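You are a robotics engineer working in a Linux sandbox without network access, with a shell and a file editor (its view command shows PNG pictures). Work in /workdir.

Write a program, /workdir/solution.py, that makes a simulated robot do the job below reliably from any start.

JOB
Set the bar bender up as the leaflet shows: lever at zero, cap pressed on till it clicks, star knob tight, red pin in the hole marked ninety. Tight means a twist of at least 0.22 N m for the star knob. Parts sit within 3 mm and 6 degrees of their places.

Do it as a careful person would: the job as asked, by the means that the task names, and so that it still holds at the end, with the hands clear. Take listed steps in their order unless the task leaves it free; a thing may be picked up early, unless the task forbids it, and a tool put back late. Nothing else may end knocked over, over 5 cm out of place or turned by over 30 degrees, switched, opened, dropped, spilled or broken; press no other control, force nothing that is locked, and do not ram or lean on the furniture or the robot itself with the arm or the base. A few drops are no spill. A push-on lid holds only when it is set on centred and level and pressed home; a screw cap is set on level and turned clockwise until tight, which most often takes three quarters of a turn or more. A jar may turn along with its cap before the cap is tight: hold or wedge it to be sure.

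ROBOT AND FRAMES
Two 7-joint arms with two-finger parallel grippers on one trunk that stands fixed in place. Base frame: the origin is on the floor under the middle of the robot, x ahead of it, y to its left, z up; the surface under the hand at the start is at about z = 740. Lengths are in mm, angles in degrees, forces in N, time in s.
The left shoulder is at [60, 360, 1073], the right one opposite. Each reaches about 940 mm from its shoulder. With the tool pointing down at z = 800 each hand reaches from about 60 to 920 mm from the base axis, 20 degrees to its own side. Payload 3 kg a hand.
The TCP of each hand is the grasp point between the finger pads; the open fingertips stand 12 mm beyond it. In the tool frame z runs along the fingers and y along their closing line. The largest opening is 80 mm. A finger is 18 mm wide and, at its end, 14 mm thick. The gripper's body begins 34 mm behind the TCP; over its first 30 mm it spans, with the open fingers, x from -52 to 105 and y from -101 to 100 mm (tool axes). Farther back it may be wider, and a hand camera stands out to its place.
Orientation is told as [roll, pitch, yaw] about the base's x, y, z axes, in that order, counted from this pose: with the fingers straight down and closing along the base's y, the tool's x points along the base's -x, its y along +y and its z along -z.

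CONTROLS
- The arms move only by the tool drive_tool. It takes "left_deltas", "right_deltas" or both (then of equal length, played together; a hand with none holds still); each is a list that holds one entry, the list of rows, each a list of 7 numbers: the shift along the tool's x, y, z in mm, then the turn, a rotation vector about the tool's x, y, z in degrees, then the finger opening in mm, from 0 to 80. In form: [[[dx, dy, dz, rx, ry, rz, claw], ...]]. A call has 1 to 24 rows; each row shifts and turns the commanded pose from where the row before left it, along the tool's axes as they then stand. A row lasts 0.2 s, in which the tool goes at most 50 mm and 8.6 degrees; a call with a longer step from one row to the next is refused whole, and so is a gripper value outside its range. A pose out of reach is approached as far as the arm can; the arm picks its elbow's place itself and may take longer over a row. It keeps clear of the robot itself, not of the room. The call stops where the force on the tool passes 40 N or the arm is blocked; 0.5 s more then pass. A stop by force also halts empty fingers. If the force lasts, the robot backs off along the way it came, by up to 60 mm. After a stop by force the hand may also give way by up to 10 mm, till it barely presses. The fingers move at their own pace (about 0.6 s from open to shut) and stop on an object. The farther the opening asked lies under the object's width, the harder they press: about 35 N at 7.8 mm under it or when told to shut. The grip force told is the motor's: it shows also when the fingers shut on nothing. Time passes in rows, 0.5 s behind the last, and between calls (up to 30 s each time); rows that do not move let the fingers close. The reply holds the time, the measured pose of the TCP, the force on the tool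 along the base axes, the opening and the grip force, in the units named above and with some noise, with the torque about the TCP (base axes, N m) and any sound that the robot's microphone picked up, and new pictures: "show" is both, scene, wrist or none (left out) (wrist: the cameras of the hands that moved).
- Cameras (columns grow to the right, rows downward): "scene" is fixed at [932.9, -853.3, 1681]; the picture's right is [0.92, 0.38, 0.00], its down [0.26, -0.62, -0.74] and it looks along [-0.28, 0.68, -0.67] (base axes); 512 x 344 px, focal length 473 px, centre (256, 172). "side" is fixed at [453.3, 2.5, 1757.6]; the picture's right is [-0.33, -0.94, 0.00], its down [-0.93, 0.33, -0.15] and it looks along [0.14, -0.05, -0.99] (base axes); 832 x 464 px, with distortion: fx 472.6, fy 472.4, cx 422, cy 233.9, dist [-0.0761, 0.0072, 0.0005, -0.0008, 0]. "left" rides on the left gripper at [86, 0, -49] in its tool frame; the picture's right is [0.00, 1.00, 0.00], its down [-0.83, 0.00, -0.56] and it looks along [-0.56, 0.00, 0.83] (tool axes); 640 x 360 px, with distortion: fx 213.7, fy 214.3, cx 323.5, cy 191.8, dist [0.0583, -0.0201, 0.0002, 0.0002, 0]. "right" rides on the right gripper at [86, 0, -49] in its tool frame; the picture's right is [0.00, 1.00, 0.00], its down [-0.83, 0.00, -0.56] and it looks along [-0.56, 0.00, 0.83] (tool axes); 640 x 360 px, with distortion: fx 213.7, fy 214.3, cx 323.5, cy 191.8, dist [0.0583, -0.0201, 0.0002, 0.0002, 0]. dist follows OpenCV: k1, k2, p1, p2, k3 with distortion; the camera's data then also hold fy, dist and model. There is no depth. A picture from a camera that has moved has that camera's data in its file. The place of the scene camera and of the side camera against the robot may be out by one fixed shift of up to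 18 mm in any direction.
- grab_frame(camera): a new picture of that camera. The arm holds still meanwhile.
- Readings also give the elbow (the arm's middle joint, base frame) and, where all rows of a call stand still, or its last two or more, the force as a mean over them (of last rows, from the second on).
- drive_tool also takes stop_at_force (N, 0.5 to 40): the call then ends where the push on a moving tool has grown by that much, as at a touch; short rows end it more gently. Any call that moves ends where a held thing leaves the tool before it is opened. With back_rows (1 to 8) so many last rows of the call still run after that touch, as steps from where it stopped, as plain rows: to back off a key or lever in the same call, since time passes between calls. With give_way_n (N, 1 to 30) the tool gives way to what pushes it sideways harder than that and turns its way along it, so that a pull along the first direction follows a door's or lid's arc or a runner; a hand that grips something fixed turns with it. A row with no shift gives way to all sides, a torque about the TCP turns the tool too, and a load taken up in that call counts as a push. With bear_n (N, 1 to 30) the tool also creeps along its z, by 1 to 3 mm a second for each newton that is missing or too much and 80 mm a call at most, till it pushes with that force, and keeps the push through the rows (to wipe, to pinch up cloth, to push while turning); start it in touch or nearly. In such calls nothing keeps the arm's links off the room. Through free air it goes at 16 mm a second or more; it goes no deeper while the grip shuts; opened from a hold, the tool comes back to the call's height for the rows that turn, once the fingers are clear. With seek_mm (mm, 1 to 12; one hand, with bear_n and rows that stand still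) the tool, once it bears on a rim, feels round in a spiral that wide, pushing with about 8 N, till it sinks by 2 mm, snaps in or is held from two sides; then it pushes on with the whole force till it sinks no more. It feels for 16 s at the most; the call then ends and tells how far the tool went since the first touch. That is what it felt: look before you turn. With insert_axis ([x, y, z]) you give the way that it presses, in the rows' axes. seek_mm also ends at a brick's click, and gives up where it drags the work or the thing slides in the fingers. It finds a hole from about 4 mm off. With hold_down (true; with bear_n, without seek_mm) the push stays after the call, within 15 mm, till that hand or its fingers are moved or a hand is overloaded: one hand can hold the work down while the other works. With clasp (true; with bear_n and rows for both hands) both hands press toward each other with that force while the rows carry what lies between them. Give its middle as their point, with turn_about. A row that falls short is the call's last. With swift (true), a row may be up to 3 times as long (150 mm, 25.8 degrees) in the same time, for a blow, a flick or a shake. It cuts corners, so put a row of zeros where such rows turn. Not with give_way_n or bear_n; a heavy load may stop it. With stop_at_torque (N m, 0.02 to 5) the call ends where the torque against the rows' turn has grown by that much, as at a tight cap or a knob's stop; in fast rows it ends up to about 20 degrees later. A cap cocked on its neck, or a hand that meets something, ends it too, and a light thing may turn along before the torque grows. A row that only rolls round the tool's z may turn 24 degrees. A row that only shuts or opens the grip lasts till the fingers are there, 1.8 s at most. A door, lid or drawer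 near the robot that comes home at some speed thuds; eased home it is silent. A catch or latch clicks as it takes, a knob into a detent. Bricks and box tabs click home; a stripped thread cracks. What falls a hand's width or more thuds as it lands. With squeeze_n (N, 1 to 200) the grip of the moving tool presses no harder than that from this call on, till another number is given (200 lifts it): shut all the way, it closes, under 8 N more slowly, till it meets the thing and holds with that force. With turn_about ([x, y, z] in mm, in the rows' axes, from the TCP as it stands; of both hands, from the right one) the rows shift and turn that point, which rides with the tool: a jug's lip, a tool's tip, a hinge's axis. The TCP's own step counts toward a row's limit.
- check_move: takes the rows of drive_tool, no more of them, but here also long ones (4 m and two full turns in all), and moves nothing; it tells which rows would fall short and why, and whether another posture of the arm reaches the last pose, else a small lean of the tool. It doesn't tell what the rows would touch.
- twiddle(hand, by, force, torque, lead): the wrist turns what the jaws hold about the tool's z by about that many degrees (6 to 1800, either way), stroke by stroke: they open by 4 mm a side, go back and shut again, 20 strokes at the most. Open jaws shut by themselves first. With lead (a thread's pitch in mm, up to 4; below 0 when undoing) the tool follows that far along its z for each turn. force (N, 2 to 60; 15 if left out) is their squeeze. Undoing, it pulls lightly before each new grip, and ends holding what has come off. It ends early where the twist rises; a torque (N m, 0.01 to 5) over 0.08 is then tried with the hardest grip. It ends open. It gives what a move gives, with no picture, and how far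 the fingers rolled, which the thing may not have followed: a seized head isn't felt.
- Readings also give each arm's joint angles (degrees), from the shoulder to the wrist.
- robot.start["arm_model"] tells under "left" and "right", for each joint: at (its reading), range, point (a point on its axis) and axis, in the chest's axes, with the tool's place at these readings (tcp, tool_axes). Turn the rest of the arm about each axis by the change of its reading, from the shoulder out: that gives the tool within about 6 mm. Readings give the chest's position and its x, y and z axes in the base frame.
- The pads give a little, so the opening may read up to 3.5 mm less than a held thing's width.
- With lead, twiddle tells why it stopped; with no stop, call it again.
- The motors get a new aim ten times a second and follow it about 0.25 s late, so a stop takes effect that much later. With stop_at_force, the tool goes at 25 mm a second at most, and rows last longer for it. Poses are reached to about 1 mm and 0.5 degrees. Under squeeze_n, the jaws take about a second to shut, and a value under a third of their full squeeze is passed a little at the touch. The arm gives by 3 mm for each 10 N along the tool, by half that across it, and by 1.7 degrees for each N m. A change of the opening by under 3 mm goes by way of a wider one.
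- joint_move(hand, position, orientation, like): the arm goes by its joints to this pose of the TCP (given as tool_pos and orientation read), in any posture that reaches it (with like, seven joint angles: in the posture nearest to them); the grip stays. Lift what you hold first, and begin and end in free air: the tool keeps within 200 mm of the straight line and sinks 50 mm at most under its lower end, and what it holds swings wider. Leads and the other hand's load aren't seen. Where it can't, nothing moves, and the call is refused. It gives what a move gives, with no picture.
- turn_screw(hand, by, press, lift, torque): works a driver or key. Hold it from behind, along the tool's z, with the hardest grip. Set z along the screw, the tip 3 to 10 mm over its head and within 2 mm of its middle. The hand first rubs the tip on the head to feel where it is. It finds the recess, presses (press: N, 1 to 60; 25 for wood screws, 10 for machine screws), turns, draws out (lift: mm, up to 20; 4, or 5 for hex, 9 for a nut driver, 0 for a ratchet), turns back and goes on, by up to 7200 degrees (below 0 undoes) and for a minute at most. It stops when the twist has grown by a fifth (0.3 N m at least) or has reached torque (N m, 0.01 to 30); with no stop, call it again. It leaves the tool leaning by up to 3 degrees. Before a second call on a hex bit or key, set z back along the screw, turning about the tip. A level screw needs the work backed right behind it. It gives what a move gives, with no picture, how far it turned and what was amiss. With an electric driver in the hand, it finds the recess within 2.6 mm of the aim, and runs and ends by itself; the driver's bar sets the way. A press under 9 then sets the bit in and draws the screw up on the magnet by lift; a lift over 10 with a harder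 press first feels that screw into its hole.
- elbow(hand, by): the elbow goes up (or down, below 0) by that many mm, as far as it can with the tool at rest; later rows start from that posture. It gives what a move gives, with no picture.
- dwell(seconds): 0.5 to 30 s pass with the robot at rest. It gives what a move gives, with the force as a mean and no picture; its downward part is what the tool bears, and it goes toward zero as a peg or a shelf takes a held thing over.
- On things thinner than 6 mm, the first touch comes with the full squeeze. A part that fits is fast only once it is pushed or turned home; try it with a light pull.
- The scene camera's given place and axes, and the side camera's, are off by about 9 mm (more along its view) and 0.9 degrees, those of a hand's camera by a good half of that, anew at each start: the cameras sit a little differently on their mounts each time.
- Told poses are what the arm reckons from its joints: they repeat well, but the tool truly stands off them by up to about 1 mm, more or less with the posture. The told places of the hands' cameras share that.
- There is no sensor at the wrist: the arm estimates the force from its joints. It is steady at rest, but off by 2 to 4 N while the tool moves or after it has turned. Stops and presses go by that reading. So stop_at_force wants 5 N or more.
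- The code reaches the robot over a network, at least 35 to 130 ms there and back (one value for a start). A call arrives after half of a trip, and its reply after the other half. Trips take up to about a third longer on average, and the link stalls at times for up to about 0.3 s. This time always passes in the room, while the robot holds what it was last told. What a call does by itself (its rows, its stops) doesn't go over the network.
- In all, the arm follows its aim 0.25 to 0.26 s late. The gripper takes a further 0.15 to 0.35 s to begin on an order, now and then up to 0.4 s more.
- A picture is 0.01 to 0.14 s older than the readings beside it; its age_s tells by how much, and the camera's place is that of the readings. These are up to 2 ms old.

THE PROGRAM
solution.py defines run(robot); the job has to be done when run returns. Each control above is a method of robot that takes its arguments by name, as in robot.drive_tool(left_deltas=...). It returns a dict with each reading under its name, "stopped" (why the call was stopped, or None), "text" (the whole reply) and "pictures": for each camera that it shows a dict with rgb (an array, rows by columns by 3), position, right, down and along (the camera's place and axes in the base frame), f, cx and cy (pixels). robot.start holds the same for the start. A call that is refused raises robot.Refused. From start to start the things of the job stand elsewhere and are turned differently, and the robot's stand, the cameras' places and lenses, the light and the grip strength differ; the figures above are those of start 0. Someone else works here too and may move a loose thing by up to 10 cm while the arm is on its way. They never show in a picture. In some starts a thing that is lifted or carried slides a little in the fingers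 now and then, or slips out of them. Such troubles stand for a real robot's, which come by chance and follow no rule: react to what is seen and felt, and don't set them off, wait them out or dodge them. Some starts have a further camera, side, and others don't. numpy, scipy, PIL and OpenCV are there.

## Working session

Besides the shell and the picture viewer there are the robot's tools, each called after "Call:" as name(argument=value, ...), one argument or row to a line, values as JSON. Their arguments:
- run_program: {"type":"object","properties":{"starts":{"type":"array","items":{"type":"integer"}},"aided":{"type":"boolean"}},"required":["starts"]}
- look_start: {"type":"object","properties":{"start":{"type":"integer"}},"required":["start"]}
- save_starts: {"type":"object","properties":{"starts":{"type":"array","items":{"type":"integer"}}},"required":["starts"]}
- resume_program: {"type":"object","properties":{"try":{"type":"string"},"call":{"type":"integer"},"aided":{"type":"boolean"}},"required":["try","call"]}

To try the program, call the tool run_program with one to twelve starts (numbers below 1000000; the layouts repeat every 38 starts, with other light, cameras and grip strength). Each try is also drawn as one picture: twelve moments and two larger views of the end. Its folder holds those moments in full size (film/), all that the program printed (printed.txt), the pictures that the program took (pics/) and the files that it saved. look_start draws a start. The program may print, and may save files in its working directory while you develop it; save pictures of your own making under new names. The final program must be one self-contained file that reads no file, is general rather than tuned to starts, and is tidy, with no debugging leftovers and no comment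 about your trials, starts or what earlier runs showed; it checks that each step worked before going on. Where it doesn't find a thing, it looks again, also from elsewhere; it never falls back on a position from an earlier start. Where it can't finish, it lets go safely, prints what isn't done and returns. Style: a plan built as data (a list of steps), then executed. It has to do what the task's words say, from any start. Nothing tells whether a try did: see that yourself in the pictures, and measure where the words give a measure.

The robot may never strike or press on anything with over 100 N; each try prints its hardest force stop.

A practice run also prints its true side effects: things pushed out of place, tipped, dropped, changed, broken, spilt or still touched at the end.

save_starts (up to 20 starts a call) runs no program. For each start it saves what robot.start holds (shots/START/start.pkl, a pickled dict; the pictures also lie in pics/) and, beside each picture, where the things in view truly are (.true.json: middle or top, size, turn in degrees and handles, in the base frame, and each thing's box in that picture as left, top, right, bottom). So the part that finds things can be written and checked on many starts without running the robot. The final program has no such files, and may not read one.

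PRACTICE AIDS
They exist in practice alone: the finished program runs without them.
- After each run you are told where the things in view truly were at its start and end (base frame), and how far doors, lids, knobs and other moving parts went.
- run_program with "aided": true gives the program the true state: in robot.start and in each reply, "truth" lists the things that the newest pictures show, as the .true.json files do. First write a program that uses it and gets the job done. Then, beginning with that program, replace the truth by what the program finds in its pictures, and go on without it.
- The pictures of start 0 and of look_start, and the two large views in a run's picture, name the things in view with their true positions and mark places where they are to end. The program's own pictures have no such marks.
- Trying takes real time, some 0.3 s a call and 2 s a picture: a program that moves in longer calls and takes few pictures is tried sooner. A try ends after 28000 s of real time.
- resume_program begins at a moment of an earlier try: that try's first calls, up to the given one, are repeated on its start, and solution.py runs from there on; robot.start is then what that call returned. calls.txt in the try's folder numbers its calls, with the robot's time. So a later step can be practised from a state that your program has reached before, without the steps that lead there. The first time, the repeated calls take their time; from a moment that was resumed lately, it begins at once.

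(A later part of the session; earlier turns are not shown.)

```bash
cd /workdir && cat src/40_arm.py src/50_bench.py
```

```text
# ---------------------------------------------------------------- the arms

FINGERS_DOWN = turn(y=180)
FINGERTIP = 12.0
WIDE_OPEN = 80.0
FULL_STRETCH = 719.0


def tool_pose(position, yaw=0.0, lean=0.0):
    """Fingers down, turned by `yaw`; a positive lean raises the camera's side and points the fingers away from it."""
    return shift(*position) @ turn(z=yaw) @ turn(y=-lean) @ FINGERS_DOWN


class Link:
    """Calls the robot and keeps its newest readings and all that it heard."""

    def __init__(self, robot):
        self.robot = robot
        self.readings = dict(robot.start)
        self.sounds = ""

    def call(self, control, **arguments):
        try:
            reply = getattr(self.robot, control)(**arguments)
        except self.robot.Refused as refusal:
            raise Setback(f"{control} was refused: {refusal}") from refusal
        self.readings.update(reply)
        self.sounds += str(reply.get("heard", ""))
        return reply


class Arm:
    """One arm with its gripper and camera. Its poses are the told ones plus the calibrated offset."""

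    def __init__(self, link, side):
        self.link, self.side = link, side
        self.outward = 1 if side == "left" else -1
        start = link.robot.start
        chest = pose_of(np.transpose(start["chest axes"]), start["chest position"])
        self.shoulder = apply(chest, start["arm_model"][side]["point"][0])
        self.mount, self.offset = CAMERA_MOUNT, np.zeros(3)
        self.aim, self.claw = self.pose, WIDE_OPEN
        self.hold = None
        self.shunned = []

    def reading(self, name):
        return np.array(self.link.readings[f"{self.side}_{name}"], float)

    @property
    def pose(self):
        rotation = Rotation.from_euler("xyz", self.reading("orientation"), degrees=True).as_matrix()
        return pose_of(rotation, self.reading("tool_pos") + self.offset) @ FINGERS_DOWN

    @property
    def opening(self):
        return float(self.reading("gripper_width"))

    def posture(self, pose):
        """For a pose of the tool: the wrist's place, the reach to spare, and the last joint's angle off its middle."""
        outward = unit((pose[:3, 3] - 207 * pose[:3, 2] - self.shoulder) * (1, 1, 0))
        forearm = unit(outward - 0.25 * Z)
        ahead = unit(forearm - pose[:3, 2] * (forearm @ pose[:3, 2]))
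        wrist = pose[:3, 3] - 207 * pose[:3, 2] - 88 * ahead
        roll = np.degrees(np.arctan2(-ahead @ pose[:3, 1], -ahead @ pose[:3, 0])) + 45 * self.outward
        return wrist, FULL_STRETCH - norm(wrist - self.shoulder), (roll + 180) % 360 - 180

    def reaches(self, pose):
        _, spare, roll = self.posture(pose)
        return spare > 4 and abs(roll) < 154

    def shuns(self, pose):
        """Whether a pose much like this one has been found wanting."""
        return any(norm((pose - other)[:3, 3]) < 15 and norm((pose - other)[:3, :3]) < 0.4 for other in self.shunned)

    def can_visit(self, *goals):
        """Asks the robot whether the hand gets to these poses in turn; shuns the first that it would fall short of."""
        poses = [self.aim]
        for goal in goals:
            poses += self.between(poses[-1], goal, (1 / 3, 2 / 3, 1))
            reply = self.link.call("check_move", **self.rows(poses[1:]))
            if f"row {len(poses) - 1}:" in reply["text"]:
                self.shunned.append(goal)
                return False
        return True

    def between(self, start, goal, shares):
        """Poses on the way from start to goal, turning the way round that the last joint allows."""
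        swing = turn(*unit(np.cross(start[:3, 2], goal[:3, 2])) * angle_between(start[:3, 2], goal[:3, 2]))
        spin = yaw_of(inv(start) @ inv(swing) @ goal)
        spin += 360 * round((self.posture(start)[2] - self.posture(goal)[2] - spin) / 360)
        step = np.r_[goal[:3, 3] - start[:3, 3], rotation_vector(swing)]
        return [nudged(start, step * share) @ turn(z=spin * share) for share in shares]

    def track(self, start, goal, pace, ease=True):
        """The poses, one for each row, that lead to the goal at `pace` mm a row at most."""
        probe = self.between(start, goal, (0, 0.1))
        step = 10 * step_between(*probe)
        rows = max(norm(step[:3]) / pace, norm(step[3:]) / 7.5, 1)
        shares = np.linspace(0, 1, int(np.ceil(rows * (1.35 if ease else 1))) + 1)[1:]
        if ease:
            shares -= 0.33 * np.sin(2 * np.pi * shares) / (2 * np.pi)
        return self.between(start, goal, shares)

    def rows(self, poses):
        steps = [inv(before) @ after for before, after in zip([self.aim, *poses], poses)]
        rows = [[*step[:3, 3], *rotation_vector(step), self.claw] for step in steps]
        return {f"{self.side}_deltas": [np.round(rows, 4).tolist()]}

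    def drive(self, poses, **options):
        """Goes through the poses, a row for each, and returns the last reply."""
        for first in range(0, len(poses), 24):
            stretch = poses[first:first + 24]
            reply = self.link.call("drive_tool", **self.rows(stretch), **options)
            self.aim = stretch[-1]
            miss = step_between(self.aim, self.pose)
            if reply["stopped"] or "bear_n" in options or norm(miss[:3]) > 12 or norm(miss[3:]) > 3:
                self.aim = self.pose
                break
        return reply

    def move(self, *goals, pace=45.0):
        """Moves through free air by way of the goals, and allows for the error left in the moves that follow."""
        poses = [self.aim]
        for goal in goals:
            poses += self.track(poses[-1], goal, pace)
        reply = self.drive(poses[1:])
        miss = step_between(goals[-1], self.pose)
        if reply["stopped"] or norm(miss[:3]) > 9 or norm(miss[3:]) > 2.5:
            self.aim = self.pose
            raise Setback(f"the {self.side} hand fell short by {norm(miss[:3]):.0f} mm ({reply['stopped']})")
        self.aim = nudged(self.aim, miss * (1 if norm(miss) > 2 else 0.6))

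    def creep(self, goal, force):
        """Goes slowly to the goal, or till it touches something with this force; tells if it got there."""
        return not self.drive(self.track(self.aim, goal, 4, ease=False), stop_at_force=force)["stopped"]

    def pause(self, rows=1, **options):
        return self.drive([self.aim] * rows, **options)

    def set_claw(self, opening):
        self.claw = min(opening, WIDE_OPEN)
        self.pause(2)

    def unwind(self):
        """Rolls the hand back to the middle of the last joint's range."""
        by = (self.reading("joint angles")[6] + 45) * self.outward
        self.drive([self.aim @ turn(z=angle) for angle in np.linspace(0, by, int(abs(by) / 20) + 2)[1:]])

    def look(self):
        return self.view_of(self.pause(2, show="wrist"))

    def view_of(self, reply):
        return View(reply["pictures"][self.side], self.pose, self.mount, self.opening)


# ---------------------------------------------------------------- the bench and the room on it

HAND_BODY = np.vstack([solid.surface(5)[0] for solid in (
    box((-22, 22), (-103, 103), (-60, -32)), box((-32, 32), (-105, 105), (-125, -60)),
    box((-54, -25), (-20, 20), (-85, -44)), box((72, 110), (-24, 24), (-85, -45)),
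    box((25, 80), (-15, 15), (-100, -68)))])
BALL = unit(np.random.default_rng(0).normal(size=(300, 3)))
MARGINS = (0.5, 1.5, 3, 5, 8, 12, 20)


@lru_cache
def finger_points(opening):
    return np.vstack([np.vstack([solid.surface(2.5)[0], solid.corners]) for solid in finger_solids(opening)])


@lru_cache
def skin_points(shape):
    return np.vstack([solid.surface(3)[0] for solid in shape.solids])


def hand_points(arm, pose, opening):
    """Points on the fingers, the gripper and the wrist."""
    return np.vstack([apply(pose, finger_points(round(opening))), apply(pose, HAND_BODY),
                      arm.posture(pose)[0] + 75 * BALL])


class Relief:
    """How high things stand over each square millimetre of the table."""
    CORNER = np.array([150, -850])

    def __init__(self, floor, clouds):
        heights = np.full((1150, 1700), floor, np.float32)
        for cloud in sorted(clouds, key=lambda points: points[:, 2].max()):
            outline = cv2.convexHull((cloud[:, :2] - self.CORNER)[:, ::-1].round().astype(np.int32))
            cv2.fillConvexPoly(heights, outline, float(cloud[:, 2].max()))
        self.levels = [cv2.dilate(heights, cv2.getStructuringElement(cv2.MORPH_ELLIPSE, (2 * int(margin) + 1,) * 2))
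                       for margin in MARGINS]

    def under(self, points, margin=MARGINS[0]):
        """The greatest height within `margin` of each point."""
        heights = self.levels[MARGINS.index(margin)]
        cells = np.clip((points[..., :2] - self.CORNER).round().astype(int), 0, np.array(heights.shape) - 1)
        return heights[cells[..., 0], cells[..., 1]]

    def room(self, points):
        """How far the points could shift sideways before they met something; 0 if they do so already."""
        for margin in reversed(MARGINS):
            points = points[points[:, 2] < self.under(points, margin)]
            if not len(points):
                return margin
        return 0


class Bench:
    """What is known about the things on the table."""

    def __init__(self):
        self.plate = self.leaflet = None
        self.poses = {}
        self.last_seen = {}

    @property
    def floor(self):
        return self.plate[2, 3] - PLATE_THICKNESS

    def placed(self):
        return [(PLATE, self.plate), (LEAFLET, self.leaflet), *((t.shape, pose) for t, pose in self.poses.items())]

    def relief(self, *without):
        left_out = [LEAFLET, *(thing.shape for thing in without)]
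        clouds = [apply(pose, solid.corners) for shape, pose in self.placed() if shape not in left_out
                  for solid in shape.solids]
        clouds += [apply(self.leaflet, at_height(rectangle(198 - front, 426, (198 + front) / 2), 2 * front + 10))
                   for front in range(-3, 133, 3)]
        return Relief(self.floor, clouds)

    def forget(self, thing):
        if thing in self.poses:
            self.last_seen[thing] = apply(self.poses.pop(thing), thing.shape.corners.mean(0))

    def seat(self, thing):
        return (self.poses[thing.carrier] if thing.carrier else self.plate) @ thing.seat

    def is_seated(self, thing):
        """Whether the part is known to be down on its post, dowels or hole."""
        if thing not in self.poses:
            return False
        off = inv(self.seat(thing)) @ self.poses[thing]
        askew = thing is STOP_BLOCK and abs(off[0, 1]) > 0.1
        return norm(off[:2, 3]) < 2.5 and -2.5 < off[2, 3] < thing.proud + 2.5 and tilt_of(off) < 5 and not askew

    def in_the_way(self, thing):
        """The parts that lie loose where this one is to go."""
        points = apply(self.seat(thing), skin_points(thing.shape))
        loose = [other for other in self.poses if other is not thing and other.grips and not self.is_seated(other)]
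        return [other for other in loose if any(
            solid.distances(apply(inv(self.poses[other]), points)).min() < 6 for solid in other.shape.solids)]

    def free_spots(self, relief):
        """Open places on the table that both hands get to, the best first."""
        chart = Chart((380, 720), (-440, 440), cell=10)
        free = (relief.under(chart.points, 8) < self.floor + 1).astype(np.uint8)
        clearance = np.minimum(cv2.distanceTransform(free, cv2.DIST_L2, 3) * chart.cell, 110)
        scores = (400 + 2 * clearance - norm(chart.points - (480, 0, 0), axis=-1)) * (clearance > 35)
        return [chart.points[cell] + self.floor * Z for cell in chart.peaks(scores.astype(np.float32), 20, 4)]

    def find(self, thing, views, near=None, fallen=False):
        """Looks for a thing in the views, near a point or anywhere, and notes its pose. Tells if it was seen."""
        chart = Chart() if near is None else Chart(*((value - 220, value + 220) for value in near[:2]), cell=2)
        relief, found = self.relief(thing), []
        for rest, rise in itertools.product(thing.rests, (0, PLATE_THICKNESS)) if fallen else [(thing.rests[0], 0)]:
            heights = relief.under(chart.points) - self.floor
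            chart.wanted = (heights > rise - 1) & (heights < 4 * rise + 1)
            found += sightings(thing, rest, views, chart, self.floor + rise)
        likeliest = sorted(found, key=lambda sighting: -sighting[0])[:6 if fallen else 1]
        rating, pose = best_of(
            refit(thing.shape, pose, best_views(views, apply(pose, thing.rests[0].cue), thing.shape, 3))
            for _, pose in likeliest)
        trace("find", thing.name, rating, pose, fallen, ("truth", thing, pose))
        if rating > SURE:
            self.poses[thing] = pose
        return rating > SURE


# ---------------------------------------------------------------- choosing grasps and ways

LEANS = (0, 10, -10, 20, -20, 30, -30, 40, 48)
TAKING_GAPS, LEAVING_GAPS = (9, 6, 4, 2.5), (4, 2.5)
TIP_CLEARANCE = 2.8


@dataclass
class Hold:
    """A part in the fingers."""
    thing: Thing
    pose: np.ndarray  # in the tool's frame
    width: float


@dataclass
class Stance:
    """A pose of a hand round a part, the opening that its fingers have room for there, and how awkward it is."""
    arm: Arm
    pose: np.ndarray
    width: float
    opening: float
    cost: float


@dataclass
class Transfer:
    """A way to take a part and to set it down at `goal`."""
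    take: Stance
    leave: Stance
    goal: np.ndarray
    cost: float


def cheapest(options):
    return min(filter(None, options), key=lambda option: option.cost, default=None)


def stance(arm, relief, pose, width, gaps):
    """Judges a pose of the hand with the fingers one of `gaps` off a part; None if it can't be taken."""
    if not (arm.reaches(pose) and arm.reaches(shift(z=90) @ pose)) or arm.shuns(pose):
        return None
    _, spare, roll = arm.posture(pose)
    strain = 2 * ramp(spare, 40, 4) + 2 * ramp(abs(roll), 125, 154) + abs(roll - 45 * arm.outward) / 200
    strain += tilt_of(pose @ FINGERS_DOWN) / 8
    options = []
    for gap in gaps:
        opening = min(width + 2 * gap, WIDE_OPEN)
        room = relief.room(hand_points(arm, pose, opening))
        if room:
            options.append(Stance(arm, pose, width, opening, strain + 12 / room + 2 * (gaps[0] / gap - 1)))
        if room == MARGINS[-1]:
            break
    return cheapest(options)


def takes(arm, relief, thing, pose, lean):
    """Yields the stances in which the hand can pinch a part, with the fingertips just clear of its support."""
    for yaw, width in thing.grips:
        closing = (pose @ turn(z=yaw))[:3, 1]
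        if abs(closing[2]) < 0.45:
            ahead = unit(np.cross(closing, Z))
            frame = pose_of(np.c_[ahead, closing, np.cross(ahead, closing)], apply(pose, thing.pinch))
            tool = frame @ tool_pose((0, 0, 0), lean=lean) @ shift(z=-3)
            lowest = apply(tool, finger_points(width + 2 * TAKING_GAPS[0]))[:, 2].min()
            tool = shift(z=max(0, thing.shape.heights(pose)[0] + TIP_CLEARANCE - lowest)) @ tool
            yield from filter(None, [stance(arm, relief, tool, width, TAKING_GAPS)])


def best_transfer(arms, relief, thing, pose, goal):
    """The least awkward way to take a part from its pose to the goal, or None."""
    best = None
    for lean, arm in itertools.product(LEANS, arms):
        if best and best.cost < abs(lean) / 4 + 1.2:
            continue
        leaves = {}
        for take, yaw in itertools.product(takes(arm, relief, thing, pose, lean), thing.alike):
            turned = goal @ turn(z=yaw)
            tool = turned @ inv(pose) @ take.pose
            key = (take.width, (tool[:3] * (100, 100, 100, 1)).round().astype(int).tobytes())
            if key not in leaves:
                leaves[key] = stance(arm, relief, tool, take.width, LEAVING_GAPS)
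            if leaves[key]:
                cost = take.cost + leaves[key].cost + norm((tool - take.pose)[:3, 0]) / 3
                best = cheapest([best, Transfer(take, leaves[key], turned, cost)])
    return best


def set_downs(bench, relief, take, hold):
    """Yields the ways to set a part down on the open table; the more it is righted by that, the less they cost."""
    thing = hold.thing
    righting = np.degrees(np.arctan2(hold.pose[0, 2], -hold.pose[2, 2]))
    leans = {float(np.clip(righting, -most, most)) for most in (0, 20, 28, 35, 42)}
    for (rank, spot), lean, yaw in itertools.product(enumerate(bench.free_spots(relief)), leans, range(0, 360, 30)):
        goal = tool_pose(spot, yaw, lean) @ hold.pose
        goal = shift(z=bench.floor - thing.shape.heights(goal)[0]) @ goal
        leave = stance(take.arm, relief, goal @ inv(hold.pose), hold.width, LEAVING_GAPS)
        points = apply(goal, skin_points(thing.shape))
        if leave and points[:, 0].min() > 350 and relief.room(points + Z) >= 12:
            tilt, heading = tilt_of(goal), angle_between(goal[:3, 2] * (1, 1, 0), -X)
            left_to_do = tilt / 6 if tilt < thing.steady else (30 if tilt < 118 else 60) + heading / 15
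            yield Transfer(take, leave, goal, take.cost + leave.cost + rank / 2 + left_to_do)


def best_detour(arms, bench, thing):
    """The best way to bring a part to where, and closer to how, it can be taken for its seat; or None."""
    relief, pose, kinds = bench.relief(thing), bench.poses[thing], {}
    for lean, arm in itertools.product(LEANS, arms):
        for take in takes(arm, relief, thing, pose, lean):
            kind = (arm, lean, take.width, take.pose[:3, 0] @ pose[:3, 2] > -0.01)
            kinds[kind] = cheapest([kinds.get(kind), take])
    options = [option for take in kinds.values()
               for option in set_downs(bench, relief, take, Hold(thing, inv(take.pose) @ pose, take.width))]
    for option in sorted(options, key=lambda option: option.cost):
        if thing is not BENDING_LEVER or best_transfer(arms, relief, thing, option.goal, bench.seat(thing)):
            return option
    return None


def route(arm, relief, goal):
    """Waypoints to the goal on which the hand and its load pass clear of everything."""
    start = arm.aim
    load = apply(arm.hold.pose, skin_points(arm.hold.thing.shape)) if arm.hold else np.zeros((0, 3))

    def clear(a, b):
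        count = int(norm(step_between(a, b) * (1, 1, 1, 3, 3, 3)) / 15) + 2
        return all(arm.posture(pose)[1] > 0 and
                   relief.room(np.vstack([hand_points(arm, pose, arm.opening), apply(pose, load)]) - 9 * Z) >= 8
                   for pose in arm.between(a, b, np.linspace(0, 1, count)))

    if not arm.hold and min(start[2, 3], goal[2, 3]) > TABLE_Z + 115 and clear(start, goal):
        return [goal]
    lowest = max(start[2, 3], goal[2, 3], TABLE_Z + (100 if arm.hold else 125))
    ways = sorted(itertools.product(range(0, 200, 15), (0, 60, 130, 220)), key=lambda way: 3 * way[0] + way[1])
    for rise, back in ways:
        over_start, over_goal = (shift(z=lowest + rise - pose[2, 3]) @ pose for pose in (start, goal))
        detour = [shift(x=-back) @ pose for pose in arm.between(over_start, over_goal, (0.15, 0.85)) if back]
        high = [over_start, *detour, over_goal]
        if all(clear(a, b) for a, b in zip(high, high[1:])):
            return [*high, goal]
    raise Setback(f"no clear way for the {arm.side} hand")
```

```bash
cd /workdir && cat src/60_job.py; cat dev/hooks.py; cat build.sh; ls src; cat src/0*
```

```text
# ---------------------------------------------------------------- the work

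IN_FINGERS = (6, 0.3, 6, 0, 0, 0)


class Job:
    """The robot at the bench, with the skills that the plan is made of."""

    def __init__(self, robot):
        self.link = Link(robot)
        self.arms = [Arm(self.link, side) for side in ("left", "right")]
        self.bench = Bench()
        self.views = []

    # ------------------------------------------------------------ getting about

    def travel(self, arm, goal):
        relief = self.bench.relief(arm.hold and arm.hold.thing)
        arm.move(*route(arm, relief, goal), pace=28 if arm.hold else 45)

    def park(self, arm):
        place = tool_pose((arm.shoulder[0] + 330, arm.shoulder[1] + 170 * arm.outward, self.bench.floor + 330))
        if norm(step_between(arm.aim, place)) > 10:
            self.travel(arm, place)

    def make_way_for(self, arm):
        for other in self.arms:
            if other is not arm:
                self.park(other)

    def look_at(self, arm, point, yaw, lean, distance):
        """A view of the point from about this side and distance, as near as the hand can safely come."""
        sight = tool_pose(point, yaw, lean) @ CAMERA_MOUNT
        wanted = pose_of(sight[:3, :3], point) @ shift(z=-distance) @ inv(CAMERA_MOUNT)
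        homeward = unit((arm.shoulder - point) * (1, 1, 0)) + 0.3 * Z
        relief = self.bench.relief()
        for back in range(0, 400, 10):
            pose = shift(*back * homeward) @ wanted
            if arm.posture(pose)[1] > 25 and relief.room(hand_points(arm, pose, WIDE_OPEN) - 25 * Z) == MARGINS[-1]:
                arm.claw = WIDE_OPEN
                self.travel(arm, pose)
                return arm.look()
        raise Setback("no place to look from")

    # ------------------------------------------------------------ getting to know the bench

    def find_fixtures(self):
        views = [arm.view_of(self.link.robot.start) for arm in self.arms]
        self.bench.plate = best_of(find_fixture(BASE, view, TABLE_Z + PLATE_THICKNESS) for view in views)[1]
        self.bench.leaflet = best_of(find_fixture(SHEET, view, TABLE_Z) for view in views)[1]
        self.bench.plate, self.bench.leaflet = level(self.bench.plate), level(self.bench.leaflet)
        self.views = {arm: [view] for arm, view in zip(self.arms, views)}

    def calibrate(self, arm):
        """Finds how the camera sits on the hand, from views of the plate; returns the plate's pose for this arm."""
        rough, matches = self.bench.plate, []
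        for yaw, lean, distance in ((30, 0, 235), (-20, 25, 240), (-70, 0, 200), (-100, 25, 235), (-150, 0, 220),
                                    (-20, -8, 200)):
            self.views[arm].append(self.look_at(arm, apply(rough, (10, -10, 0)), yaw * arm.outward, lean, distance))
        for view in self.views[arm]:
            rating, seen = fit_nearby(PLATE, rough, view)
            seen = fit(PLATE, seen, [view], (5, 5, 5, 2, 2, 2), (2, 2))
            if rating > 0.5:
                matches.append(match_edges(PLATE, seen, view, 2))
        if len(matches) < 4:
            raise Setback(f"the {arm.side} camera does not make out the plate")

        def misses(values):
            for view in self.views[arm]:
                view.mount = arm.mount = nudged(CAMERA_MOUNT, values[6:])
            return np.concatenate([match.misses(nudged(rough, values[:6])) for match in matches])

        values, weights = np.zeros(12), np.concatenate([match.weights for match in matches])
        for scale in (20, 3, 1, 1):
            values = robust_solve(misses, weights, values, (20, 20, 20, 0, 0, 5, 5, 5, 5, 1, 1, 1), scale)
        trace("mount", values[6:], nudged(rough, values[:6]), np.median(abs(misses(values))))
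        misses(values)
        return nudged(rough, values[:6])

    def survey(self):
        bench, plates = self.bench, []
        for arm in self.arms:
            self.make_way_for(arm)
            for x, y, yaw in ((560, 260, 0), (780, 310, -30)):
                point = np.array([x, bench.plate[1, 3] + y * arm.outward, bench.floor])
                self.views[arm].append(self.look_at(arm, point, yaw * arm.outward, 0, 290))
            plates.append(self.calibrate(arm))
        bench.plate = nudged(plates[0], step_between(*plates) / 2)
        for arm, plate in zip(self.arms, plates):
            arm.offset = bench.plate[:3, 3] - plate[:3, 3]
            arm.aim = shift(*arm.offset) @ arm.aim
            for view in self.views[arm]:
                view.tool = shift(*arm.offset) @ view.tool
        views = sum(self.views.values(), [])
        bench.leaflet = fit(LEAFLET, shift(z=bench.floor - bench.leaflet[2, 3]) @ bench.leaflet, views,
                            (15, 15, 1, 0, 0, 3), (8, 5, 3))
        trace("leaflet", bench.leaflet)
        for thing in THINGS:
            bench.find(thing, views)

    # ------------------------------------------------------------ taking a part

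    def still_there(self, thing, views):
        """Refines a part's pose from close views; tells whether it stands where it was thought to."""
        known = self.bench.poses[thing]
        pose = fit(thing.shape, known, views, (5, 5, 0, 0, 0, 0 if len(thing.grips) > 10 else 5), (6, 4, 2, 2))
        rating = rate(thing.shape, pose, views[-1:])
        trace("near", thing.name, rating, pose, step_between(known, pose))
        if rating < 0.3 or norm(step_between(known, pose)) > 8:
            return False
        self.bench.poses[thing] = pose
        return True

    def pick(self, thing, transfer):
        """Takes the part up as planned; returns False if it turns out to have been moved."""
        arm, bench = transfer.arm, self.bench
        grasp = inv(bench.poses[thing]) @ transfer.take.pose
        top = apply(bench.poses[thing], thing.shape.corners)[:, 2].max()
        over = top + FINGERTIP + 8 - transfer.take.pose[2, 3]
        self.make_way_for(arm)
        arm.claw = WIDE_OPEN
        self.travel(arm, shift(z=max(over + 35, bench.floor + 100 - transfer.take.pose[2, 3])) @ transfer.take.pose)
        views = [arm.look()]
        if not self.still_there(thing, views):
            return False
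        arm.set_claw(transfer.take.opening)
        arm.move(shift(z=over) @ bench.poses[thing] @ grasp, pace=15)
        views.append(arm.look())
        if not self.still_there(thing, views):
            return False
        if self.lower(arm, bench.poses[thing] @ grasp, 12):
            raise Setback(f"the fingers met something on the way down to the {thing.name}")
        arm.set_claw(0)
        trace("grip", arm.opening, arm.reading("gripper_force"), step_between(bench.poses[thing] @ grasp, arm.pose))
        if abs(arm.opening - transfer.width + 1.5) > 4.5:
            raise Setback(f"the fingers did not close on the {thing.name}")
        arm.hold = Hold(thing, inv(arm.pose) @ bench.poses.pop(thing), arm.opening)
        self.measure_hold(arm, (3, 1, 0.2, 0, 0, 0 if len(thing.grips) > 10 else 3))
        return True

    def measure_hold(self, arm, leeway):
        hold = arm.hold
        view = arm.look().seen_from(arm.pose)
        pose = fit(hold.thing.shape, hold.pose, [view], leeway, (8, 5, 3, 2))
        free = fit(hold.thing.shape, hold.pose, [view], (5, 5, 5, 0, 5, 0), (8, 5, 3, 2))
        trace("hold", rate(hold.thing.shape, pose, [view]), pose[:3, 3], step_between(hold.pose, pose),
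              "free", step_between(hold.pose, free), arm.opening)
        hold.pose = pose

    # ------------------------------------------------------------ setting it in its place

    def lower(self, arm, goal, force):
        """Creeps to the goal; tells whether a touch ended the move."""
        reply = arm.drive(arm.track(arm.aim, goal, 4, ease=False), stop_at_force=force)
        return bool(reply["stopped"])

    def line_up(self, arm, goal):
        """Lowers the held part to a pose in short stretches, taking out the error that each leaves."""
        tool = goal @ inv(arm.hold.pose)
        for height in (12, 6, 0):
            stage = shift(z=height) @ tool
            arm.move(stage, pace=3)
            trace("line", step_between(shift(z=height) @ goal, arm.pose @ arm.hold.pose))

    def fit_part(self, thing):
        bench = self.bench
        seat = bench.plate @ thing.seat
        if thing in (COUNTER_ROLLER, RETAINING_CAP):
            seat = bench.poses[BENDING_LEVER] @ inv(BENDING_LEVER.seat) @ thing.seat
        for _ in range(3):
            transfer = best_transfer(self.arms, bench.relief(thing), thing, bench.poses[thing],
                                     [seat @ turn(z=yaw) for yaw in thing.alike])
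            arm = transfer.arm
            trace("plan", thing.name, arm.side, transfer.cost, transfer.take.pose, transfer.take.opening, transfer.leave.pose)
            if self.pick(thing, transfer):
                break
            view = self.look_at(arm, bench.poses[thing][:3, 3], yaw_of(arm.aim @ FINGERS_DOWN), 0, 260)
            bench.find(thing, [view])
        goal = transfer.goal
        self.travel(arm, shift(z=thing.entry + 24) @ goal @ inv(arm.hold.pose))
        self.measure_hold(arm, (3, 1, 0.2, 0, 0, 0 if len(thing.grips) > 10 else 3))
        self.line_up(arm, shift(z=thing.entry + 2) @ goal)
        self.lower(arm, shift(z=-2) @ goal @ inv(arm.hold.pose), 8)
        trace("down", step_between(goal, arm.pose @ arm.hold.pose))
        if (arm.pose @ arm.hold.pose)[2, 3] - goal[2, 3] > 2 and thing is not BENDING_LEVER:
            arm.pause(3, bear_n=25 if thing is RETAINING_CAP else 10, seek_mm=3,
                      insert_axis=list(map(float, -arm.aim[2, :3])))
            trace("seek", step_between(goal, arm.pose @ arm.hold.pose))
        arm.look()
        if thing is STAR_KNOB:
            for _ in range(3):
                self.link.call("twiddle", hand=arm.side, by=1080, force=20, torque=0.35, lead=1.25)
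                arm.aim, arm.claw = arm.pose, arm.opening
                arm.look()
                break
        arm.set_claw(transfer.leave.opening)
        arm.hold = None
        arm.move(shift(z=45) @ arm.aim, pace=12)
        bench.poses[thing] = goal
        views = [arm.look(), self.look_at(arm, goal[:3, 3] + 10 * Z, -20 * arm.outward, 0, 190)]
        pose = fit(thing.shape, goal, views, (3, 3, 3, 0, 0, 5), (6, 4, 2, 2))
        trace("seated", thing.name, rate(thing.shape, pose, views), step_between(goal, pose))
        if thing is BENDING_LEVER:
            bench.poses[thing] = fit(thing.shape, goal, views, (0.3, 0.3, 0, 0, 0, 5), (6, 4, 2, 2))


PLAN = [(Job.find_fixtures,), (Job.survey,)] + [(Job.fit_part, thing) for thing in (BENDING_LEVER, COUNTER_ROLLER, RETAINING_CAP, FORMING_ROLL, NYLON_WASHER, STAR_KNOB, STOP_BLOCK, ANGLE_PIN)]


def perform(job, step):
    step[0](job, *step[1:])


def run(robot):
    job = Job(robot)
    for step in PLAN:
        perform(job, step)

# ---- development hooks
import pickle as _pk, time as _tm, traceback as _tb
np.set_printoptions(suppress=True,precision=2,linewidth=200)
_LOG={'views':[],'calls':[]}; _S={'clock':0,'n':0}
def _f(a):
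    if isinstance(a,np.ndarray) and a.shape==(4,4):
        if a[2,2]<-.3: b=a@FINGERS_DOWN; return f"<{a[0,3]:.1f} {a[1,3]:.1f} {a[2,3]:.1f} yaw {np.degrees(np.arctan2(-b[0,1],b[1,1])):.1f} lean {np.degrees(np.arcsin(b[2,0])):.0f} v>"
        return f"<{a[0,3]:.1f} {a[1,3]:.1f} {a[2,3]:.1f} yaw {yaw_of(a):.1f}"+(f" tilt {angle_between(a[:3,2],Z):.0f}" if a[2,2]<.9998 else "")+">"
    if isinstance(a,np.ndarray) and a.ndim==1: return '['+' '.join(f'{v:.2f}' if abs(v)>.004 else '0' for v in a)+']'
    if isinstance(a,(float,np.floating)): return f'{a:.2f}'
    return str(a)
def trace(*a): print(f"{_S['clock']:.0f}s c{_S['n']} v{len(_LOG['views'])-1}",*map(_f,a),flush=True)
_call=Link.call
_STD=('left','right','chest','clock','stopped','text','truth','pictures','taken')
def _c(self,control,**k):
    _S['n']+=1
    r=_call(self,control,**k); _S['clock']=r.get('clock',_S['clock'])
    _LOG['calls'].append((control,k,{a:b for a,b in r.items() if a not in('pictures','text')}))
    ex={a:b for a,b in r.items() if not a.startswith(_STD) or (a.startswith(('left ','right ')) and 'joints allow' not in a)}
    ex={a:b for a,b in ex.items() if 'mean' not in a and a!='stops so far'}
    if r['stopped'] or ex:
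        h=k.get('hand') or ('left' if 'left_deltas' in k else 'right')
        trace('  *',control,{a:b for a,b in k.items() if 'deltas' not in a and a!='insert_axis'},(r['stopped'] or '').split(';')[0].replace('the force on the tool changed by as much as was asked','touch').replace('stopped in ',''),ex,r.get(h+'_ft_force'),r.get(h+'_torque'),r.get(h+'_gripper_width'))
    if control=='grab_frame': _S['truth']=r.get('truth')
    return r
Link.call=_c
_vo=Arm.view_of
def _v(self,reply):
    v=_vo(self,reply)
    T={t['name']:t for t in reply.get('truth') or []}
    _LOG['views'].append(dict(side=self.side,n=_S['n'],told=shift(*-self.offset)@self.pose,opening=self.opening,truth=T,hold=self.hold and (self.hold.thing.name,self.hold.pose.copy()),pic={k:x for k,x in reply['pictures'][self.side].items() if k!='rgb'}))
    if self.hold and self.hold.thing.name in T:
        t=T[self.hold.thing.name];c=self.hold.thing.shape.corners;m=(c.min(0)+c.max(0))/2
        trace('  truth held',t['centre'],t['yaw'],'tilt',t['tilt'],'err(tool)',apply(inv(self.pose),t['centre'])-apply(self.hold.pose,m))
    return v
Arm.view_of=_v
_ji=Job.__init__
import io as _io, base64 as _b64
class _P(_pk.Pickler):
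    def persistent_id(s,o):
        if isinstance(o,Thing): return ('T',o.name)
        if isinstance(o,Link): return ('L',0)
        if isinstance(o,View): return ('V',0)
class _U(_pk.Unpickler):
    def persistent_load(s,p): return {t.name:t for t in THINGS}[p[1]] if p[0]=='T' else _S['link'] if p[0]=='L' else None
    def find_class(s,m,n): return globals()[n] if n in globals() and not m.startswith(('numpy','builtins')) else super().find_class(m,n)
def _enc(o):
    if isinstance(o,(Thing,Link,View)): return o
    if isinstance(o,Arm) and not _S.get('top'): return ('@arm',o.side)
    if isinstance(o,dict): return {_enc(k):_enc(v) for k,v in o.items()}
    if type(o) in (list,tuple,set): return type(o)(map(_enc,o))
    if type(o).__name__ in globals() and hasattr(o,'__dict__'): _S['top']=0; return ('@obj',type(o).__name__,_enc(o.__dict__))
    return o
def _dec(o):
    if type(o) is tuple and o and isinstance(o[0],str) and o[0]=='@arm': return _S['arms'][o[1]]
    if type(o) is tuple and o and isinstance(o[0],str) and o[0]=='@obj': x=object.__new__(globals()[o[1]]); x.__dict__.update(_dec(o[2])); return x
    if isinstance(o,dict): return {_dec(k):_dec(v) for k,v in o.items()}
    if type(o) in (list,tuple,set): return type(o)(map(_dec,o))
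    return o
def _state(j):
    A=[]
    for a in j.arms: _S['top']=1; A.append(_enc(a))
    f=_io.BytesIO(); _P(f).dump((A,_enc(j.__dict__),{k:v for k,v in j.link.readings.items() if k not in('pictures','truth','text')})); return _b64.b64encode(f.getvalue()).decode()
def _j(self,robot):
    _S['job']=self
    if '_RESUME' not in globals(): return _ji(self,robot)
    _S['link']=Link(robot); _S['n']=_RESUME[1]
    A,D,R=_U(_io.BytesIO(_b64.b64decode(_RESUME[2]))).load()
    _S['link'].readings={**R,**_S['link'].readings}
    _S['arms']={a.side:a for a in map(_dec,A)}
    self.__dict__.update(_dec(D)); del PLAN[:_RESUME[0]]; _S['k']=_RESUME[0]
_perform=perform
def perform(job,step):
    k=_S.get('k',0); _S['k']=k+1
    _LOG.setdefault('states',{})[k]=(k,_S['n'],_state(job)); trace('== step',k)
    return _perform(job,step)
Job.__init__=_j
_run=run
def run(robot):
    t=_tm.time()
    try: _run(robot)
    except Exception: print(_tb.format_exc()[-1500:])
    finally:
        j=_S['job'];_LOG['cal']={a.side:(a.mount,a.offset) for a in j.arms};_LOG['plate']=j.bench.plate;_LOG['leaflet']=j.bench.leaflet
        _pk.dump(_LOG,open('log.pkl','wb'));print('real',round(_tm.time()-t),'cpu',round(_tm.process_time()))
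cd /workdir; cat src/*.py $EXTRA dev/hooks.py > solution.py
if [ -n "$1" ]; then python3 -c "
import pickle,glob
s=pickle.load(open(glob.glob('runs/%03d_*/log.pkl'%$1)[0],'rb'))['states'][$2]
open('solution.py','a').write('_RESUME=%r\n'%(s,));print('resume at call',s[1])"; fi
python3 -c "import solution"
10_geometry.py
20_things.py
30_vision.py
40_arm.py
50_bench.py
60_job.pycat: 'src/0*': No such file or directory
```

```bash
cd /workdir && cat dev/sol.py dev/t8.py dev/calls.py dev/x1.py; ls shots | head -30; ls runs/009_start3 runs/009_start3/pics | head -60
```

```text
import glob as _g
exec(compile(''.join(open(f).read() for f in sorted(_g.glob('/workdir/src/*.py'))),'solution','exec'))
import pickle,json,time,sys
from cam import load,start,truth,grid,save
from base import rmat
np.set_printoptions(suppress=True,precision=2,linewidth=170)
def toolpose(rd,h): return pose_of(rmat(rd[h+'_orientation']),rd[h+'_tool_pos'])
def true_pose(t):
    P=shift(*t['centre'][:2],t['foot_top_z'][0])@turn(z=t['yaw'])
    return P@shift(-106.5) if t['name']=='bending lever' else P
def overlay(v,items,at=None,r=50,size=270,label=''):
    if at is None: s=size/640; M=np.array([[-s,0,s*639],[0,-s,s*359]]); sz=(size,int(360*s))
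    else:
        u=v.project(np.array(at,float)); r=r*214/max(30,(inv(v.tool@v.mount)@[*at,1])[2]); s=size/2/r; M=np.array([[-s,0,s*(u[0]+r)],[0,-s,s*(u[1]+r)]]); sz=(size,size)
    im=cv2.warpAffine(v.rgb.astype(np.uint8),M,sz,flags=cv2.INTER_CUBIC)
    for k,(sh,P) in enumerate(items):
        p,_=sh.seen_edges(P,v)
        for q in v.project(apply(P,p))@M[:,:2].T+M[:,2]:
            cv2.circle(im,(int(round(q[0])),int(round(q[1]))),0 if s<1.5 else 1,(0,255,0),-1)
    cv2.putText(im,label,(2,12),0,.42,(0,255,255),1)
    return im
SH={'forming roll':ROLL,'counter roller':ROLLER,'star knob':KNOB,'retaining cap':CAP,'nylon washer':WASHER,'stop block':BLOCK,'angle pin':PIN,'bending lever':LEVER,'pin block':HOLDER}
def trace(*a): print(*a)
def runlog(run):
    d=sorted(_g.glob(f'/workdir/runs/{int(run):03d}_*'))[0];L=pickle.load(open(d+'/log.pkl','rb'))
    fs=[f for f in sorted(_g.glob(d+'/pics/*.png'),key=lambda f:int(f.split('/')[-1].split('_')[0])) if '/000_' not in f and f.endswith(('left.png','right.png'))];k=len(fs)-sum(e['n']>0 for e in L['views'])
    for e in L['views']:
        if e['n']==0: e['file']=f"{d}/pics/000_{e['side']}.png"
        else: e['file']=fs[k] if k<len(fs) else None;k+=1
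    def V(i):
        e=L['views'][i];m,o=L['cal'][e['side']]
        v=View({**e['pic'],'rgb':cv2.imread(e['file'])[...,::-1]},shift(*o)@e['told'],m,e['opening']);v.e=e;return v
    L['V']=V;L['dir']=d;return L
from sol import *
L=runlog(sys.argv[1])
views=[L['V'](i) for i in range(18)]
b=Bench();b.plate,b.leaflet=L['plate'],L['leaflet']
for th in THINGS:
    t=time.time();b.find(th,views);print('    ',true_pose(L['views'][4]['truth'][th.name])[:3,3],round(time.time()-t,1))
from sol import *
L=runlog(sys.argv[1]);a,b=int(sys.argv[2]),int(sys.argv[3])
n0=min(s[1] for s in L['states'].values())
for i,(c,k,r) in enumerate(L['calls'],n0+1):
    if a<=i<=b and c!='grab_frame':
        h=k.get('hand') or ('left' if 'left_deltas' in k else 'right')
        d=np.array(k[h+'_deltas'][0]) if h+'_deltas' in k else np.zeros((1,7))
        print(i,round(r['clock'],1),h[0],len(d),d[:,:6].sum(0).round(1).tolist(),d[-1,6],{a:b for a,b in k.items() if 'deltas' not in a and a!='insert_axis'},r[h+'_tool_pos'],r[h+'_orientation'],'F',r[h+'_ft_force'],'T',r[h+'_torque'],r[h+'_gripper_width'],r[h+'_gripper_force'],*([r[h+'_joint angles']] if len(sys.argv)>4 else []))

def _x(self):
    bench=self.bench; thing=RETAINING_CAP; seat = bench.poses[BENDING_LEVER] @ inv(BENDING_LEVER.seat) @ thing.seat
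    tr=best_transfer(self.arms,bench.relief(thing),thing,bench.poses[thing],[seat @ turn(z=yaw) for yaw in thing.alike]); arm=tr.arm; goal=tr.goal
    assert self.pick(thing,tr)
    def kn():
        self.link.call('grab_frame',camera='left'); return [(t['centre'],t['foot_top_z']) for t in _S['truth'] if t['name'] in ('retaining cap','counter roller')]
    def ft(l): trace(l,arm.reading('ft_force'),arm.opening,step_between(goal,arm.pose@arm.hold.pose)[:3],kn())
    self.travel(arm,shift(z=thing.entry+24)@goal@inv(arm.hold.pose))
    self.line_up(arm, shift(z=thing.entry + 2) @ goal); ft('over')
    for z in (7,4,2,0.5,-1,-2.5,-4,-5.5,-7,1.5,3,5,7,1):
        arm.drive(arm.track(arm.aim,shift(z=z)@goal@inv(arm.hold.pose),0.7)); ft(z)
    arm.set_claw(30); ft('open')
PLAN[4:]=[(_x,)]
0
1
10
11
12
13
14
15
16
17
18
19
2
3
4
5
6
7
8
9
runs/009_start3:
calls.txt
film
film.png
log.pkl
pics
printed.txt
solution.py

runs/009_start3/pics:
077_right.json
077_right.png
081_right.json
081_right.png
085_right.json
085_right.png
090_right.json
090_right.png
096_right.json
096_right.png
102_right.json
102_right.png
106_right.json
106_right.png
110_right.json
110_right.png
113_right.json
113_right.png
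118_right.json
118_right.png
122_right.json
122_right.png
126_right.json
126_right.png
131_right.json
131_right.png
136_right.json
136_right.png
140_right.json
140_right.png
146_left.json
146_left.png
151_left.json
151_left.png
155_left.json
155_left.png
158_left.json
158_left.png
164_left.json
164_left.png
168_left.json
168_left.png
173_left.json
173_left.png
177_left.json
177_left.png
183_left.json
183_left.png
187_left.json
187_left.png
```

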